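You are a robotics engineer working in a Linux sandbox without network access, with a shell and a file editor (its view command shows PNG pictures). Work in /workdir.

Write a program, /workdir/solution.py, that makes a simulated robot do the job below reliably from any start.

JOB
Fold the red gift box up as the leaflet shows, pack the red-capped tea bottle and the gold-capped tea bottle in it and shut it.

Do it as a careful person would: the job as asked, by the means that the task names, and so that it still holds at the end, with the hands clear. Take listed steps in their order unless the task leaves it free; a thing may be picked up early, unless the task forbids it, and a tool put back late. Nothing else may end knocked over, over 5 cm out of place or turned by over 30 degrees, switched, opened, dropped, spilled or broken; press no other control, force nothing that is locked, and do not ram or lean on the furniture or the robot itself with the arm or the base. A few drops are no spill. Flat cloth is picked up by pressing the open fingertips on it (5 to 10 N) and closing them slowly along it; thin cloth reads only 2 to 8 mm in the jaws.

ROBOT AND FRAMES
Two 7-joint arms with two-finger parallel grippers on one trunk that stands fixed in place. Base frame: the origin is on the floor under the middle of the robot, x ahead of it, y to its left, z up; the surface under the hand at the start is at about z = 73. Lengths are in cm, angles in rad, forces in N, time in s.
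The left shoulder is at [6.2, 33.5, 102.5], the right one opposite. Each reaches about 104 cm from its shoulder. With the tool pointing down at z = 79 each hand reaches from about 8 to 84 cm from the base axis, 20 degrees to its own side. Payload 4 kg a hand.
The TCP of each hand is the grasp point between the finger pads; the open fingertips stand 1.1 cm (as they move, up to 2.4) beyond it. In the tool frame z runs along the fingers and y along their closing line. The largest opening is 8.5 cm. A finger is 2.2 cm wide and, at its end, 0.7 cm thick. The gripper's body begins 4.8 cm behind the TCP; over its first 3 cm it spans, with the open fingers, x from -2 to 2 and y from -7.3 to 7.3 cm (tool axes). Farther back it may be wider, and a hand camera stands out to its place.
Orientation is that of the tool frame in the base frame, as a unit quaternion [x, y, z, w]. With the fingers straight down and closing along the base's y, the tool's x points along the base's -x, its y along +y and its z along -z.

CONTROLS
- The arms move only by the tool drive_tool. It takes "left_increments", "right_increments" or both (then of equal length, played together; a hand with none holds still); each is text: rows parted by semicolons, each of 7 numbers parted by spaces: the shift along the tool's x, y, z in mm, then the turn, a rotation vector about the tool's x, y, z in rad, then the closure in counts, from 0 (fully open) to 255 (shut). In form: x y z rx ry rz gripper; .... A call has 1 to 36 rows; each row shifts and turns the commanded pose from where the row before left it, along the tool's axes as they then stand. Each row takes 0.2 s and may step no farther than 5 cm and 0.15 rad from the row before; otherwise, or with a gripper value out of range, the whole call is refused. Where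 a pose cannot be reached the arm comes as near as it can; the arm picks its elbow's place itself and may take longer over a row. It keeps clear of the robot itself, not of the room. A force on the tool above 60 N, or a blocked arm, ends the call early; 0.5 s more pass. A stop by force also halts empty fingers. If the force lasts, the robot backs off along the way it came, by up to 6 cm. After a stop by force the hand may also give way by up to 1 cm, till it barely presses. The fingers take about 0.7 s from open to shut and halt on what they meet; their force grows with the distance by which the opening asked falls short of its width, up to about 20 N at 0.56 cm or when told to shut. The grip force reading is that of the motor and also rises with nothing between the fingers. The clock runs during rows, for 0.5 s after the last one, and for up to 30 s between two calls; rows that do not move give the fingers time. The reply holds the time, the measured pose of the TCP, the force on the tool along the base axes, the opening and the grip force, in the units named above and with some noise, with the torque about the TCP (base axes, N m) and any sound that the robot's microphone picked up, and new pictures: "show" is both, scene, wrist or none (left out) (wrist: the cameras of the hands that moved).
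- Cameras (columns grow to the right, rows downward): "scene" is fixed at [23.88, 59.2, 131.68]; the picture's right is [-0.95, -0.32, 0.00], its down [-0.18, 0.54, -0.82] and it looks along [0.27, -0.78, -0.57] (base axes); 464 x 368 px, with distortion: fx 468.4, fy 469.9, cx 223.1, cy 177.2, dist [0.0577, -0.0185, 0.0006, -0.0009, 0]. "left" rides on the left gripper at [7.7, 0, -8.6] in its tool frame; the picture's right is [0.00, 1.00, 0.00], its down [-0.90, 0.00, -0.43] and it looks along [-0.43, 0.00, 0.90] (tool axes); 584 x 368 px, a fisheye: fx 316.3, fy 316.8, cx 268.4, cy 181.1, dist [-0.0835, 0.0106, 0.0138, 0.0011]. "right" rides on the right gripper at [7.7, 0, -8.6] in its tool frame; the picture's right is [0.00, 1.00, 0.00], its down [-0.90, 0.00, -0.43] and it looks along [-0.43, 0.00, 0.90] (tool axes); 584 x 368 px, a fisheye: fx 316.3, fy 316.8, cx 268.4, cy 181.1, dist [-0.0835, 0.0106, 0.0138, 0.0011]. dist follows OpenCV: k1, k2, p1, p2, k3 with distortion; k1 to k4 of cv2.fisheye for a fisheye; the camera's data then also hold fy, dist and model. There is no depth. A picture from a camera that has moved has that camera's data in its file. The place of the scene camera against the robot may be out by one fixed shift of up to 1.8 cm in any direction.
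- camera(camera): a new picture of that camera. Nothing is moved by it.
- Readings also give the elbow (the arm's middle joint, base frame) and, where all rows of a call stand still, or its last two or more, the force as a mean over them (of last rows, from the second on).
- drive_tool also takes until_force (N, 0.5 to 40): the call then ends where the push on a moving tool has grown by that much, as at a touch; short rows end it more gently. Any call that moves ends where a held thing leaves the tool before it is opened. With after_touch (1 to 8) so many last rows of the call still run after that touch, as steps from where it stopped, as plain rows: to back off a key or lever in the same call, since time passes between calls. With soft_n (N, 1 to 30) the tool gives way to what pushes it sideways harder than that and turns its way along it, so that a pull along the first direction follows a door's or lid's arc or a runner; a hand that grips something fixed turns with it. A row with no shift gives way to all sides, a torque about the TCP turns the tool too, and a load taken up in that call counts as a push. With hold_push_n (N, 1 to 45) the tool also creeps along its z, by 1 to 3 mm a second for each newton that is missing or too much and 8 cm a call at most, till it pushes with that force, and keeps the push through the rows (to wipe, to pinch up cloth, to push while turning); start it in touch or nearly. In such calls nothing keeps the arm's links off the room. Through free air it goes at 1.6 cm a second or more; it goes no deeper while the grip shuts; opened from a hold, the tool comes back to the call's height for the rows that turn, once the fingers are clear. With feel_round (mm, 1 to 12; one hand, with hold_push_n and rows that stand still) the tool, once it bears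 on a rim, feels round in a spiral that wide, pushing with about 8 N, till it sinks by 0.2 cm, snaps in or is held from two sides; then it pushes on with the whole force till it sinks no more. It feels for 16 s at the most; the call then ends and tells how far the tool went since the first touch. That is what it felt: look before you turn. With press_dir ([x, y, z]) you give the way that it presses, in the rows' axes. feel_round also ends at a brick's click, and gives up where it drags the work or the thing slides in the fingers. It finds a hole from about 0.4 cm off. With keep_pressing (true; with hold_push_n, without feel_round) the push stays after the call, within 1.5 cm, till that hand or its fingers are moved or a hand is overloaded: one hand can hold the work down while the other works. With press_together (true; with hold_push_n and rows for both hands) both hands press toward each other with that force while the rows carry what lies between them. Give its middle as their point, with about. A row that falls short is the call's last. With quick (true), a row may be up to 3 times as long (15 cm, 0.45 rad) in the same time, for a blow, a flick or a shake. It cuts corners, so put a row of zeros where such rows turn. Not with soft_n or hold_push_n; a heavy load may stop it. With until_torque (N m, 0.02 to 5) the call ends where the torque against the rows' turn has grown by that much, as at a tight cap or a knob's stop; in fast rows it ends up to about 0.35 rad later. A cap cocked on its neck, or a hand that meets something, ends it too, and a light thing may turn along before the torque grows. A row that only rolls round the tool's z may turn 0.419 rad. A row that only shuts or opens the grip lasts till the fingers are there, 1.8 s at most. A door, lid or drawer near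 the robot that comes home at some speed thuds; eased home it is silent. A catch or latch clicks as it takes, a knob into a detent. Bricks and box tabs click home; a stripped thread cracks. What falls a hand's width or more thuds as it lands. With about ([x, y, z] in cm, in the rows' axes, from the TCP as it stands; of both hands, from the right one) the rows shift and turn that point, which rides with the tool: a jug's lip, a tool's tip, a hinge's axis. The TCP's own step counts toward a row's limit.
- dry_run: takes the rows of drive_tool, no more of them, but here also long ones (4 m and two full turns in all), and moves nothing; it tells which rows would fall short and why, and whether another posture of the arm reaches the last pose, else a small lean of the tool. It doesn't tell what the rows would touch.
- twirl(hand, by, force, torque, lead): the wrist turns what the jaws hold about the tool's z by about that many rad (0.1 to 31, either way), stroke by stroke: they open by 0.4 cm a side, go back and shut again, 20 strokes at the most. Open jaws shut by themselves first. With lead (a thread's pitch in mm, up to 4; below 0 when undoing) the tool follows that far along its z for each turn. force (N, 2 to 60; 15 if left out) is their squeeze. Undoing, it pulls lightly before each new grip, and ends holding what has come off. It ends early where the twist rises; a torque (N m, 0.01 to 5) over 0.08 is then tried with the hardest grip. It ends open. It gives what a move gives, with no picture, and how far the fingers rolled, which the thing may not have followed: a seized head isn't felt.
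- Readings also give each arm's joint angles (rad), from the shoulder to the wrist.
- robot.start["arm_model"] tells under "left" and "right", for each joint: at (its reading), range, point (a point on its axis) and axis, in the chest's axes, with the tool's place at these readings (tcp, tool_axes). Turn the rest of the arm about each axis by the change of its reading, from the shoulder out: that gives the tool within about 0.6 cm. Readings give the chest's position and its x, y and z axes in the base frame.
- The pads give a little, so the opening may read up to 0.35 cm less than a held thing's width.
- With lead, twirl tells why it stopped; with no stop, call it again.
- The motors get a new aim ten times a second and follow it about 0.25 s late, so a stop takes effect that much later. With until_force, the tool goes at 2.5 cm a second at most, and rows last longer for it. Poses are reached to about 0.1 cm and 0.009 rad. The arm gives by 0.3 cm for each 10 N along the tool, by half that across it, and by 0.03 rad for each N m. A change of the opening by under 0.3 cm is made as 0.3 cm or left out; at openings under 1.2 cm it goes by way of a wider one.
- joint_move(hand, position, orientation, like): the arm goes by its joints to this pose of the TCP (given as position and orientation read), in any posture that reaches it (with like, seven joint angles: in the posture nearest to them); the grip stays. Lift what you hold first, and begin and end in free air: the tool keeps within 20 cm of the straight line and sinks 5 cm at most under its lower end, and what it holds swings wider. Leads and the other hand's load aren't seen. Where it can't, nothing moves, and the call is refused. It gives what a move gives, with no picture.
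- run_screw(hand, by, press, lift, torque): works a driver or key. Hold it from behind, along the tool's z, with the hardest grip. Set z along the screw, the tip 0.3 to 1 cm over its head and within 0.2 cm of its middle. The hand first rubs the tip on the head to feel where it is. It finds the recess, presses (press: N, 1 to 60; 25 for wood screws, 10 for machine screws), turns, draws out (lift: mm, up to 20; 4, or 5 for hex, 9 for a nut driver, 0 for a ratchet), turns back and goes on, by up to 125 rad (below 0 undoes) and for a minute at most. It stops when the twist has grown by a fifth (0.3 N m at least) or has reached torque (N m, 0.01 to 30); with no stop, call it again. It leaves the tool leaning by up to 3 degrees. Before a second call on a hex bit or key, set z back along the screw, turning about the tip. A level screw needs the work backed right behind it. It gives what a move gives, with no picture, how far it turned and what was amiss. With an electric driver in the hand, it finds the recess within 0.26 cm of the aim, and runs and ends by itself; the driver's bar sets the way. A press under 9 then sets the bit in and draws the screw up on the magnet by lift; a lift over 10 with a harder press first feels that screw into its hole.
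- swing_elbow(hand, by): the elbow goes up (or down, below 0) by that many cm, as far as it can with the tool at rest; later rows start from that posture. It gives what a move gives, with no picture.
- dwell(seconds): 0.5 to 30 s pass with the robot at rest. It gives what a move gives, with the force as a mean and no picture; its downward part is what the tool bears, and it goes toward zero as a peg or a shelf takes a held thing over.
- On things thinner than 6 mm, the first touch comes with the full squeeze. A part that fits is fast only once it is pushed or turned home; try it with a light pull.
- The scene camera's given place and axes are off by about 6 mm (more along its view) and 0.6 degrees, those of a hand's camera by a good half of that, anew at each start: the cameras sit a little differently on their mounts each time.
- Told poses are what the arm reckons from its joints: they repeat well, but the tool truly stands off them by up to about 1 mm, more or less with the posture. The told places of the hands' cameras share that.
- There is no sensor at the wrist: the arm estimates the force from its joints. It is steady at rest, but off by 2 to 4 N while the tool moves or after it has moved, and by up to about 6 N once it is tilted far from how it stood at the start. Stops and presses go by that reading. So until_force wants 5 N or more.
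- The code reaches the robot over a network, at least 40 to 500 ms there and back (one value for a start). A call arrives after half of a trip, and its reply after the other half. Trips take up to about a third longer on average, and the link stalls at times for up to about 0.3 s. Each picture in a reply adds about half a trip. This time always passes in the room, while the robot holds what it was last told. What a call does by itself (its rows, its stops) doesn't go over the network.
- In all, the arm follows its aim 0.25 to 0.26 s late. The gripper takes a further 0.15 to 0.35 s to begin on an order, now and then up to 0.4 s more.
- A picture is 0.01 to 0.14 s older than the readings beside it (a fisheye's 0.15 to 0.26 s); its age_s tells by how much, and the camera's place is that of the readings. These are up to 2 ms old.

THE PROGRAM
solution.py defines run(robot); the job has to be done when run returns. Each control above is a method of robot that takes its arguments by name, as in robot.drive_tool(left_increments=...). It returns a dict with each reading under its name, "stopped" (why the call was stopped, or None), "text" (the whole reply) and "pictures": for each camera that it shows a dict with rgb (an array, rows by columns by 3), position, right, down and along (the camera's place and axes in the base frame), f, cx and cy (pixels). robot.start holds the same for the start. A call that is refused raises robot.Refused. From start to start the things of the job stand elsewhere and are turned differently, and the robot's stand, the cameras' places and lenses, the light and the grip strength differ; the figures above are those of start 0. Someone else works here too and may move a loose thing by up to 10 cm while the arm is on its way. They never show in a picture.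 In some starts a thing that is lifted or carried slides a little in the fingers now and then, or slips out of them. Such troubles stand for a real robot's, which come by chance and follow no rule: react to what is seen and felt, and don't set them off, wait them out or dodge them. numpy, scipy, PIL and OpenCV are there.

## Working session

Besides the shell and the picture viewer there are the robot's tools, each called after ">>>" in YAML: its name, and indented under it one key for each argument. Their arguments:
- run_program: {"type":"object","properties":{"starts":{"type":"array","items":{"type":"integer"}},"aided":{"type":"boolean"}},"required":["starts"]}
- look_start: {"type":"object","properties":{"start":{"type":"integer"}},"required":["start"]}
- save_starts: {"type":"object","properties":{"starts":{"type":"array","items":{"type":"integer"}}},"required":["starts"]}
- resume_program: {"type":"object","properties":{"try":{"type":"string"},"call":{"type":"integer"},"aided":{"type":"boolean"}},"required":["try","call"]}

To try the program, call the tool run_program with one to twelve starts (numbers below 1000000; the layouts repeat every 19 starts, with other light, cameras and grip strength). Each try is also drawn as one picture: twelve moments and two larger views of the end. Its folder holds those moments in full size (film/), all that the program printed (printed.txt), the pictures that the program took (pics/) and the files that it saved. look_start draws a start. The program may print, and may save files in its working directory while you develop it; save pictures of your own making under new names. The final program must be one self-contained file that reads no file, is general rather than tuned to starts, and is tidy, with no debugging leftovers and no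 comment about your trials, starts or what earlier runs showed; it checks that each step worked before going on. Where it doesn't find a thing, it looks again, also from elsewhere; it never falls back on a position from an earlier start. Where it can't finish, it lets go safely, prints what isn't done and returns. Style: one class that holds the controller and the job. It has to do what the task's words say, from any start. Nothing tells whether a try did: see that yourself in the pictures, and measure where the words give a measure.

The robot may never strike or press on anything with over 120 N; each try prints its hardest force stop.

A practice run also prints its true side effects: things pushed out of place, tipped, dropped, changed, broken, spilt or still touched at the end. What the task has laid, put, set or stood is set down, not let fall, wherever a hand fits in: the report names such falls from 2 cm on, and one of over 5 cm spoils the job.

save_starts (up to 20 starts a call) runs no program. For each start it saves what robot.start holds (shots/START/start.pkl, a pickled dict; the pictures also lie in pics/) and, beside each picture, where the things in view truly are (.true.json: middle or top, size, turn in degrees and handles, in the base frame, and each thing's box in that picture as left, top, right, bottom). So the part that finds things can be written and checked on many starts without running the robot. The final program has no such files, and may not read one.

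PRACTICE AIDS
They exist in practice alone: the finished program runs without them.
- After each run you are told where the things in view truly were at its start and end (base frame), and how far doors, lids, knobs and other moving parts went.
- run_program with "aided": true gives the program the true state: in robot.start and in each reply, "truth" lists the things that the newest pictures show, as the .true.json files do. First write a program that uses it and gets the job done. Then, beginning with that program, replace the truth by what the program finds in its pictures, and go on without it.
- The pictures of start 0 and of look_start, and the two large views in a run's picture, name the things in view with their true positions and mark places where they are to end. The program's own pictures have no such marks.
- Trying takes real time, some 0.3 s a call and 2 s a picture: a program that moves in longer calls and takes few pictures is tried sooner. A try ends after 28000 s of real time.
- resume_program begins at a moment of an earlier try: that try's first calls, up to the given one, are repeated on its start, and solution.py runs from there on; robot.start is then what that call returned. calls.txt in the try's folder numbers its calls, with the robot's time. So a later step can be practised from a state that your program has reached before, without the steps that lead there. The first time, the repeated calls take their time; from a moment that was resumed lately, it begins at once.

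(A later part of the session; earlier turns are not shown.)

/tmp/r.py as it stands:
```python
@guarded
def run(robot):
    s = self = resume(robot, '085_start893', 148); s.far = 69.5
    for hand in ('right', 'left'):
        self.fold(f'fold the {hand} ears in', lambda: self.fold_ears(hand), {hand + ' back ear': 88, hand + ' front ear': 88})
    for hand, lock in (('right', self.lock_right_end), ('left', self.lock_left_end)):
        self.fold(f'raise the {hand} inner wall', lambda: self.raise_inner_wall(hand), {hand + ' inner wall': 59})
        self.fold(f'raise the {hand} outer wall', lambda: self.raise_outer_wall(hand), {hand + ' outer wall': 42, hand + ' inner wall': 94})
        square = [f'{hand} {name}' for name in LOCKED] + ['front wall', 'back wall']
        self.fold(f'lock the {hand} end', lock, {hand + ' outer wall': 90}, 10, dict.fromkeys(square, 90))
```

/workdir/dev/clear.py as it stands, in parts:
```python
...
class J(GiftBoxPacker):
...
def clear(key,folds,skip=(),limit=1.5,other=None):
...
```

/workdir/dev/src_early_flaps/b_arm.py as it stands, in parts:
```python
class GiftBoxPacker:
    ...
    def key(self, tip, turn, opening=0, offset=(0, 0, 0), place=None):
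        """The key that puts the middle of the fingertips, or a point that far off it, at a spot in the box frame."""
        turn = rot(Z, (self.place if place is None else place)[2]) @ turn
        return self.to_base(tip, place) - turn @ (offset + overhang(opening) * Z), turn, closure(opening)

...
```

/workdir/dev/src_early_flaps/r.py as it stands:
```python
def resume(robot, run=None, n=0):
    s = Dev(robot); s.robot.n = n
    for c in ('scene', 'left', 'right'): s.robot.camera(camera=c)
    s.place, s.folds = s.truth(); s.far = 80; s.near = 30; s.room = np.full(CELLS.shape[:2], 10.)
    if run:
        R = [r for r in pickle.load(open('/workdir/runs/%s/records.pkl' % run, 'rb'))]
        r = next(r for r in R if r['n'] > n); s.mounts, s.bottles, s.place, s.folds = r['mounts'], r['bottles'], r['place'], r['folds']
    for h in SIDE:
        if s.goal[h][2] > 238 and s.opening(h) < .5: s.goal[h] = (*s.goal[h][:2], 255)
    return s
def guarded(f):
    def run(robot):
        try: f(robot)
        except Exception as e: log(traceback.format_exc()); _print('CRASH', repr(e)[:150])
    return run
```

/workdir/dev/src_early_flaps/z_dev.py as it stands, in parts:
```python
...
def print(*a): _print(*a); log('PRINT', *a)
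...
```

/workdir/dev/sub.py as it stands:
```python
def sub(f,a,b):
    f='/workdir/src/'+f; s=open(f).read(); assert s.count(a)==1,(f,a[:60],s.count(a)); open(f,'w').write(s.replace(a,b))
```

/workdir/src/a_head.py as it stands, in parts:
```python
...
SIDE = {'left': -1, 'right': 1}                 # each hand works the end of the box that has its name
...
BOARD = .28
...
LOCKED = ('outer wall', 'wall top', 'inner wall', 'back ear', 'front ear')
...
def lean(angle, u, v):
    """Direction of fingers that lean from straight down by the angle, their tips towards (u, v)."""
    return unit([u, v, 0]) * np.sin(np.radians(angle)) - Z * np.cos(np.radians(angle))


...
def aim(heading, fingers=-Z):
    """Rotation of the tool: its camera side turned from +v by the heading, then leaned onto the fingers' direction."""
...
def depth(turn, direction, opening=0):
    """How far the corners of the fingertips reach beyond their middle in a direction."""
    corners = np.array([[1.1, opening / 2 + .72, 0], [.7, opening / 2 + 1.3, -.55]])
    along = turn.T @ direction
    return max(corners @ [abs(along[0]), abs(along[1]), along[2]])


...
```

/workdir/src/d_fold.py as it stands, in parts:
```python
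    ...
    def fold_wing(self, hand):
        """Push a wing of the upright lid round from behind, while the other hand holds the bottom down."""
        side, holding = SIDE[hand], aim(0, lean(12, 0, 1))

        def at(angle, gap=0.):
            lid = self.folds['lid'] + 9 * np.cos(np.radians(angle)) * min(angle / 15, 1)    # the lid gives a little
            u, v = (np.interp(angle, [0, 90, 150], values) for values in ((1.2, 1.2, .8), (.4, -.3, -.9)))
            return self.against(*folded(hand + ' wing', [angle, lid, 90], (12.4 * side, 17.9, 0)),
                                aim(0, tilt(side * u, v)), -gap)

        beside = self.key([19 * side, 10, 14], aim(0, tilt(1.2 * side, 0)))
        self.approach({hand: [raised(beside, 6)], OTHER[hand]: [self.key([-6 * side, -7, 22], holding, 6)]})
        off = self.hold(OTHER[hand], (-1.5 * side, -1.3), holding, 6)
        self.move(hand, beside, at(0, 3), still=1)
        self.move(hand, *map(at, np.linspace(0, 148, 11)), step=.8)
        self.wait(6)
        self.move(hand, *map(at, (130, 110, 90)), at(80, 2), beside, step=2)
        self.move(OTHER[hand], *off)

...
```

```bash
cd /workdir && cat > /tmp/c2.py <<'EOF'
exec(open('/workdir/dev/clear.py').read())
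F={'back wall':90,'front wall':90,**{h+' '+n:90 for n in LOCKED for h in SIDE},'left wing':87}
s=J(F)
for l,v in ((12,-1.3),(18,-.6),(18,0),(24,.1),(24,1),(28,1.5)):
    t=aim(0,lean(l,0,1)); k=s.key([-1.5,v,BOARD+depth(t,-Z,6)-.5],t,6)
    print(l,v,[r for r in clear(k,F,limit=2.5,skip=['bottom']) if 'table' not in r and 'ear' not in r and 'outer' not in r])
EOF
python3 /tmp/c2.py
```

```text
12 -1.3 ['palm/front wall 1.6', 'cam/lid 0.7', 'coup-1/left wall top 1.0', 'coup-1/left inner wall 1.0', 'vis/left wing 2.4']
18 -0.6 ['link-1/bottom 2.4', 'palm/front wall 1.3', 'cam/lid 1.5', 'coup-1/left wall top 0.9', 'coup-1/left inner wall 0.9', 'vis/left wing 2.5']
18 0 ['plug/front wall 1.8', 'cam/lid 1.0', 'coup-1/left wall top 1.0', 'coup-1/left inner wall 1.0', 'vis/left wing 2.4']
24 0.1 ['link-1/bottom 2.2', 'palm/front wall 0.9', 'coup-1/left wall top 0.9', 'coup-1/left inner wall 0.9']
24 1 ['link-1/bottom 2.3', 'plug/front wall 1.0', 'cam/lid 1.7', 'coup-1/left wall top 0.9', 'coup-1/left inner wall 0.9']
28 1.5 ['link-1/bottom 2.1', 'plug/front wall 0.6', 'cam/lid 2.0', 'coup-1/left wall top 0.9', 'coup-1/left inner wall 0.9']
```

```bash
cd /workdir && python3 - <<'EOF'
import sys; sys.path.insert(0,'dev')
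from sub import sub
sub('d_fold.py',"side, holding = SIDE[hand], aim(0, lean(12, 0, 1))","side, holding = SIDE[hand], aim(0, lean(20, 0, 1))")
sub('d_fold.py',"(-1.5 * side, -1.3), holding, 6)","(-1.5 * side, -.4), holding, 6)")
EOF
dev/mk.sh src/z_dev.py src/r.py /tmp/r.py
```

```text
1365 solution.py
```

>>> resume_program:
  try: "085_start893"
  call: 148
  aided: true

```text
start 893: the program ran to its end; ended at 926 s after 210 calls; force stops 0; side effects: none; picture: runs/086_start893/film.png
truly, at the start (base frame, cm): red gift box middle [31.9, -11.8, 73.1], turned -88.0 degrees; red-capped tea bottle middle [47.5, 17.4, 80.3], turned -165.0 degrees; red gift box inside top [32.3, -11.8, 73.3], turned -88.0 degrees; gold-capped tea bottle middle [58.3, -36.6, 80.3], turned 162.0 degrees; gold bottle cap middle [58.3, -36.6, 87.2], turned 162.0 degrees; red bottle cap middle [47.5, 17.4, 87.2], turned -165.0 degrees; red gift box left lid wing middle [51.6, -0.1, 73.1], turned to 0.0 degrees (shut 90.0, open 0.0); red gift box right back ear middle [42.3, -23.8, 73.1], turned to 0.0 degrees (shut 90.0, open 0.0); red gift box right lid wing middle [52.4, -22.1, 73.1], turned to 0.0 degrees (shut 90.0, open 0.0); red gift box right inner wall middle [32.7, -32.1, 73.1], turned to 0.0 degrees (shut 90.0, open 0.0); red gift box left back ear middle [41.4, 0.9, 73.1], turned to 0.0 degrees (shut 90.0, open 0.0); red gift box right wall top middle [32.5, -28.5, 73.1], turned to 0.0 degrees (shut 90.0, open 0.0); red gift box right outer wall middle [32.4, -24.8, 73.1], turned to 0.0 degrees (shut 90.0, open 0.0); red gift box left inner wall middle [31.1, 8.5, 73.1], turned to 0.0 degrees (shut 90.0, open 0.0); red gift box lid middle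 [51.8, -11.1, 73.1], turned to -0.0 degrees (shut 90.0, open 0.0); red gift box left wall top middle [31.3, 4.9, 73.1], turned to 0.0 degrees (shut 90.0, open 0.0)
truly, at the end (base frame, cm): red gift box middle [50.0, -0.2, 73.1], turned -89.0 degrees; red-capped tea bottle middle [63.0, 45.1, 80.3], turned -165.0 degrees; red gift box inside top [50.4, -0.2, 73.3], turned -89.0 degrees; gold-capped tea bottle middle [62.8, -45.1, 80.3], turned 161.0 degrees; red gift box tuck flap middle [57.2, -0.1, 95.9], turned to 0.7 degrees (shut 90.0, open 0.0); red gift box right lid wing middle [57.1, -11.1, 86.5], turned to -1.3 degrees (shut 90.0, open 0.0); red gift box left lid wing middle [56.8, 10.9, 86.5], turned to 0.2 degrees (shut 90.0, open 0.0); red gift box lid middle [56.9, -0.1, 86.4], turned to -1.3 degrees (shut 90.0, open 0.0); red gift box left wall top middle [49.9, 9.2, 79.9], turned to 89.1 degrees (shut 90.0, open 0.0); red gift box right wall top middle [50.0, -9.5, 79.9], turned to 87.3 degrees (shut 90.0, open 0.0); red gift box left outer wall middle [49.9, 9.5, 76.5], turned to 89.6 degrees (shut 90.0, open 0.0); red gift box left inner wall middle [49.9, 8.8, 76.6], turned to 90.3 degrees (shut 90.0, open 0.0); red gift box right outer wall middle [50.0, -9.8, 76.5], turned to 89.6 degrees (shut 90.0, open 0.0); red gift box right inner wall middle [50.0, -9.1, 76.6], turned to 92.1 degrees (shut 90.0, open 0.0); gold bottle cap middle [62.8, -45.1, 87.2], turned 161.0 degrees; red gift box front wall middle [43.2, -0.2, 76.5], turned to 89.4 degrees (shut 90.0, open 0.0)
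truly, parts that move: red gift box left lid wing turns from 90 (shut) to 0 (open) degrees: 0 at the start, 0 to 0.3 on the way, 0.2 at the end; red gift box right back ear turns from 90 (shut) to 0 (open) degrees: 0 at the start, 0 to 145.4 on the way, 89.6 at the end; red gift box right lid wing turns from 90 (shut) to 0 (open) degrees: 0 at the start, -3 to 0.1 on the way, -1.3 at the end; red gift box right inner wall turns from 90 (shut) to 0 (open) degrees: 0 at the start, 0 to 154.7 on the way, 92.1 at the end; red gift box left back ear turns from 90 (shut) to 0 (open) degrees: 0 at the start, 0 to 151.2 on the way, 89.6 at the end; red gift box right wall top turns from 90 (shut) to 0 (open) degrees: 0 at the start, 0 to 88.5 on the way, 87.3 at the end; red gift box right outer wall turns from 90 (shut) to 0 (open) degrees: 0 at the start, -0.1 to 90.5 on the way, 89.6 at the end; red gift box left inner wall turns from 90 (shut) to 0 (open) degrees: 0 at the start, 0 to 154.6 on the way, 90.3 at the end
```

```bash
cd /workdir && tail -n +7 runs/086_start893/log.txt | grep -v "straighten\|rise:\|take:\|hover\|| $" | cut -c1-150 | head -120
```

```text
[152 382s] approach:599 L(-9.0 -1.1 24.0) F(-1 2 0) o6.03 R(20.0 0.0 22.0) F(-0 2 2) | fwall=78
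[153 384s] hold:638 L(-2.9 -0.6 2.1) F(-1 2 0) o6.03 | bwall=72
[156 397s] fold_ears:784 R(5.4 4.3 3.2) F(1 3 2) | Rbear=145 bwall=64
[158 407s] fold_ears:786 R(21.7 3.5 12.3) F(-1 3 1) | Rbear=85
[160 417s] fold_ears:784 R(5.4 -4.0 2.9) F(0 2 2) | Rfear=149 fwall=74
[162 427s] fold_ears:786 R(15.2 -3.3 11.9) F(-1 3 -0) | Rfear=87
   ! stopped in row 3 (left hand): the held thing left the tool; the commanded pose is now the measured one
    V box 49.7,-0.1,269.7 err -0.02 -0.14 -0.3 agree 0.84 Rbear=88(85) Rfear=89(87)
[173 456s] fold_ears:784 L(-5.4 5.0 3.4) F(-2 2 -2) | Lbear=151
[175 467s] fold_ears:786 L(-21.7 4.1 12.8) F(-2 3 -2) | Lbear=89
[177 478s] fold_ears:784 L(-5.4 -4.2 3.1) F(-2 3 -1) | Lfear=150
[179 487s] fold_ears:786 L(-15.3 -3.4 12.3) F(-1 3 -2) | Lfear=88
   ! stopped in row 3 (right hand): the held thing left the tool; the commanded pose is now the measured one
    V box 49.7,-0.1,269.7 err 0.01 -0.08 -0.3 agree 0.88 Lbear=90(89) Lfear=92(88)
[201 533s] raise_inner_wall:803 R(15.0 0.0 5.4) F(1 2 5) | Rin=104 Rtop=12
[203 542s] raise_inner_wall:805 R(28.0 0.0 16.0) F(-1 2 1) | Rin=60 Rtop=3
   ! stopped in row 3 (left hand): the held thing left the tool; the commanded pose is now the measured one
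    V box 49.7,-0.1,269.9 err 0.01 -0.08 -0.1 agree 0.86 Rin=65(60)
[214 570s] raise_outer_wall:828 R(11.5 -0.8 1.8) F(2 2 4) | Rin=155 Rtop=11
[216 579s] raise_outer_wall:830 R(19.5 -0.0 3.1) F(-1 0 0) | Rin=91 Rtop=3
[217 582s] raise_outer_wall:831 R(18.1 -0.7 0.1) F(14 1 5) | Rin=104
[218 587s] raise_outer_wall:832 R(15.8 -0.7 5.3) F(11 -2 8) | Rin=101 Rout=44 Rtop=5
[219 589s] raise_outer_wall:833 R(12.3 -0.7 7.2) F(5 -3 16) | Rin=91 Rout=76
[221 598s] raise_outer_wall:835 R(25.0 -0.1 9.1) F(-2 -1 -0) | @49.8,0.0,-90 Rout=42 Rtop=3
   ! stopped in row 8 (left hand): the held thing left the tool; the commanded pose is now the measured one
    V box 49.7,-0.0,269.7 err -0.01 -0.01 -0.3 agree 0.82 Rout=41(42) Rin=104(91)
[230 621s] brace_walls:856 L(-7.0 0.4 7.4) F(-3 2 9) o6.33 J7=2.85 | @49.9,0.1,-91 Rbear=88 bwall=92
[232 626s] brace_walls:858 R(-5.9 -7.6 5.5) F(0 1 1) | fwall=91
    V box 50.0,-0.1,269.3 err 0.10 -0.23 0.3 agree 0.82
[238 641s] roll_wall:882 R(10.8 0.5 7.2) F(0 1 1) | Rout=43
[239 643s] roll_wall:884 R(7.0 -0.7 7.6) F(4 3 2) | Rfear=89 Rin=87 Rout=83 Rtop=1 Rwing=-2
[240 645s] roll_wall:887 R(7.3 -0.4 6.2) F(-1 4 2) o6.10 | Rin=92 Rout=90 Rtop=3
[241 647s] roll_wall:887 R(7.3 -0.1 5.4) F(1 3 1) o5.33 | Rin=107
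[242 648s] roll_wall:887 R(7.6 0.0 4.8) F(-2 3 1) o4.44 J4=2.34 | Rin=121 Rtop=5
[243 650s] roll_wall:887 R(8.1 0.2 4.2) F(-1 2 0) o3.48 J4=2.36 | Rin=136 Rtop=7
[244 651s] roll_wall:887 R(8.3 0.3 3.9) F(-2 -0 3) o2.74 | Rbear=90 Rin=141 Rtop=10
[245 653s] roll_wall:887 R(8.5 0.3 3.7) F(-5 -0 6) o2.07 | Rin=135 Rtop=25
[246 655s] roll_wall:890 R(9.1 0.4 3.3) F(-3 0 5) o1.04 | @49.9,0.1,-90 Rin=126 Rtop=51
[247 657s] roll_wall:891 R(9.1 0.4 3.2) F(-0 -4 20) o0.93 | Rin=122 Rtop=57
[248 658s] lock_right_end:923 L(-7.2 -0.1 10.3) F(-2 3 -3) o6.29 J7=3.00 | Lbear=87 Lfear=86
[249 660s] latch_wall:901 R(9.3 0.5 2.3) F(0 -0 7) o1.81 | @50.0,-0.3,-90 Rtop=50 bwall=85 fwall=85
[250 662s] latch_wall:902 R(9.4 0.5 2.3) F(1 -0 9) o1.15 | Rtop=56
[251 664s] latch_wall:904 R(9.4 0.6 2.2) F(3 -4 25) o1.07 | Rin=120 Rtop=58
[252 666s] latch_wall:904 R(9.4 0.6 2.1) F(5 -6 35) o1.04 | Rin=113 Rtop=66
[253 667s] latch_wall:904 R(9.4 0.6 2.1) F(6 -6 39) o1.07 | Rin=110 Rtop=68 bwall=84
[258 677s] latch_wall:908 R(9.3 0.6 2.1) F(1 2 3) o1.00 | @49.9,-0.2,-89 t1 Rin=111
[259 679s] latch_wall:901 R(9.3 0.7 2.2) F(-0 3 2) o1.78 | @49.9,-0.2,-89 Rtop=63 fwall=83
[260 682s] latch_wall:902 R(9.4 0.7 2.2) F(-2 2 -1) o1.00 | Rin=117
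   ! stopped in row 4 (right hand): the held thing left the tool; the commanded pose is now the measured one
[262 684s] latch_wall:904 R(9.2 0.7 2.1) F(4 1 22) o1.00 | Rin=114 Rtop=66
[263 686s] latch_wall:904 R(9.2 0.6 2.0) F(5 -3 32) o1.00 | Rin=108 Rtop=72
[264 688s] latch_wall:904 R(9.2 0.7 2.0) F(6 -3 36) o1.04 | Rin=100 Rtop=80
   ! heard: click, click
[265 692s] latch_wall:907 | Rin=95 Rtop=86 bwall=88 fwall=88
[266 693s] latch_wall:908 R(9.2 0.5 2.0) F(0 2 1) o1.04 | @49.8,0.0,-89 t1
[267 695s] latch_wall:910 R(9.2 0.5 2.0) F(0 3 -0) o1.78 | @49.7,-0.1,-89
[268 697s] latch_wall:911 R(9.0 0.4 1.8) F(5 -5 32) o1.78 | Rin=92 Rtop=88
    V box 49.8,-0.1,271.1 err 0.03 -0.03 0.1 agree 0.79 Rout=93(90) Rtop=-2(88)
[293 759s] raise_inner_wall:803 L(-14.9 -0.1 5.5) F(-3 2 0) | Lin=102
[294 765s] raise_inner_wall:804 | Lin=104 Ltop=12
[295 769s] raise_inner_wall:805 L(-28.0 -0.1 16.0) F(-0 1 2) | Lin=59 Ltop=3
   ! stopped in row 3 (right hand): the held thing left the tool; the commanded pose is now the measured one
    V box 49.9,-0.2,270.5 err 0.15 -0.02 0.5 agree 0.87 Lin=65(59) Rtop=-2(88)
[304 790s] hold:639 R(3.5 0.1 0.5) F(6 -5 36) o5.37 | lid=-2
[306 796s] raise_outer_wall:828 L(-11.5 -0.8 1.8) F(-3 1 2) | Lin=155 Ltop=11
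[308 806s] raise_outer_wall:830 L(-19.5 -0.1 3.0) F(-1 1 -2) | Lin=91 Ltop=3
[309 809s] raise_outer_wall:831 L(-18.3 -0.7 0.1) F(-19 -1 6) | Lin=106
[310 813s] raise_outer_wall:832 L(-16.0 -0.7 5.3) F(-14 -2 9) | Lin=101 Lout=45 Ltop=5
[311 815s] raise_outer_wall:833 L(-12.4 -0.7 7.3) F(-5 -2 17) | Lbear=88 Lfear=88 Lin=93 Lout=77
[313 824s] raise_outer_wall:835 L(-25.0 -0.1 9.1) F(-0 1 2) | Ltop=3
   ! stopped in row 8 (right hand): the held thing left the tool; the commanded pose is now the measured one
    V box 49.8,-0.2,270.5 err -0.05 -0.09 0.5 agree 0.76 Lout=43(43) Lin=93(92) Rtop=-2(87)
[323 847s] roll_wall:882 L(-10.8 0.4 7.2) F(-2 2 -2) | Lout=45
[324 850s] roll_wall:884 L(-6.9 -0.9 7.5) F(-3 4 -1) | Lout=87
[325 852s] roll_wall:887 L(-7.3 -0.5 6.2) F(-3 3 1) o6.14 J4=2.35 | Lout=89
[326 853s] roll_wall:887 L(-7.3 -0.2 5.4) F(-2 2 -0) o5.37 J4=2.34 | Lin=106
[327 855s] roll_wall:887 L(-7.6 -0.0 4.8) F(-4 2 1) o4.44 J4=2.38 | Lbear=90 Lfear=90 Lin=120 Lout=90 Ltop=5
[328 856s] roll_wall:887 L(-8.1 0.1 4.2) F(-3 -2 2) o3.44 J4=2.40 | Lin=133
[329 858s] roll_wall:887 L(-8.5 0.3 3.8) F(-1 -0 4) o2.63 J5=-3.01 | Lin=140 Ltop=11
[330 860s] roll_wall:887 L(-8.8 0.3 3.6) F(-1 0 7) o2.00 J5=-3.02 | Lin=133 Ltop=29
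[331 863s] roll_wall:890 L(-9.3 0.4 3.1) F(-1 -2 5) o0.96 J5=-3.00 | Lin=124 Ltop=55
[332 865s] roll_wall:891 L(-9.4 0.4 3.1) F(-3 -6 24) o0.93 J5=-2.94 | Lin=121 Ltop=58
[333 867s] latch_wall:901 L(-9.2 0.2 2.3) F(1 -4 9) o1.81 J5=-2.88 | Ltop=52
[334 869s] latch_wall:902 L(-9.2 0.3 2.3) F(-0 -4 11) o1.11 J5=-2.88 | Ltop=55
[335 870s] latch_wall:904 L(-9.3 0.3 2.2) F(-2 -6 31) o1.04 | Ltop=58
[336 872s] latch_wall:904 L(-9.2 0.3 2.0) F(-2 -9 40) o1.07 | Lin=109 Ltop=70
[340 881s] latch_wall:908 L(-9.3 0.3 2.1) F(-0 -2 5) o1.00 | @49.9,-0.1,-90 Lin=110
[341 883s] latch_wall:901 L(-9.3 0.4 2.2) F(-1 -2 6) o1.78 | Lin=112 Ltop=62
[342 884s] latch_wall:902 L(-9.3 0.4 2.2) F(-1 -2 9) o0.93 | Lin=118
[344 889s] latch_wall:904 L(-9.3 0.4 1.8) F(-2 -4 6) o0.96 | @50.0,-0.2,-89 Lin=92 Ltop=89 fwall=89
   ! heard: click, click
   ! stopped in row 5 (left hand): the held thing left the tool; the commanded pose is now the measured one
[345 890s] latch_wall:904 L(-9.3 0.5 1.9) F(-5 -8 37) o0.96 | @50.0,-0.2,-90
[348 897s] latch_wall:910 L(-9.2 0.5 2.0) F(-1 -0 5) o1.85 | @50.0,-0.2,-89
[349 900s] latch_wall:911 L(-9.0 0.4 1.8) F(-3 -6 38) o1.85 | Lin=90 Ltop=90
[353 910s] latch_wall:917 L(-20.0 -4.1 17.9) F(-0 2 2) o4.03 J5=-3.00 | bwall=89
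    V box 49.7,-0.2,270.9 err -0.25 0.01 -0.1 agree 0.79 Lout=88(90) Rtop=-2(87)
```

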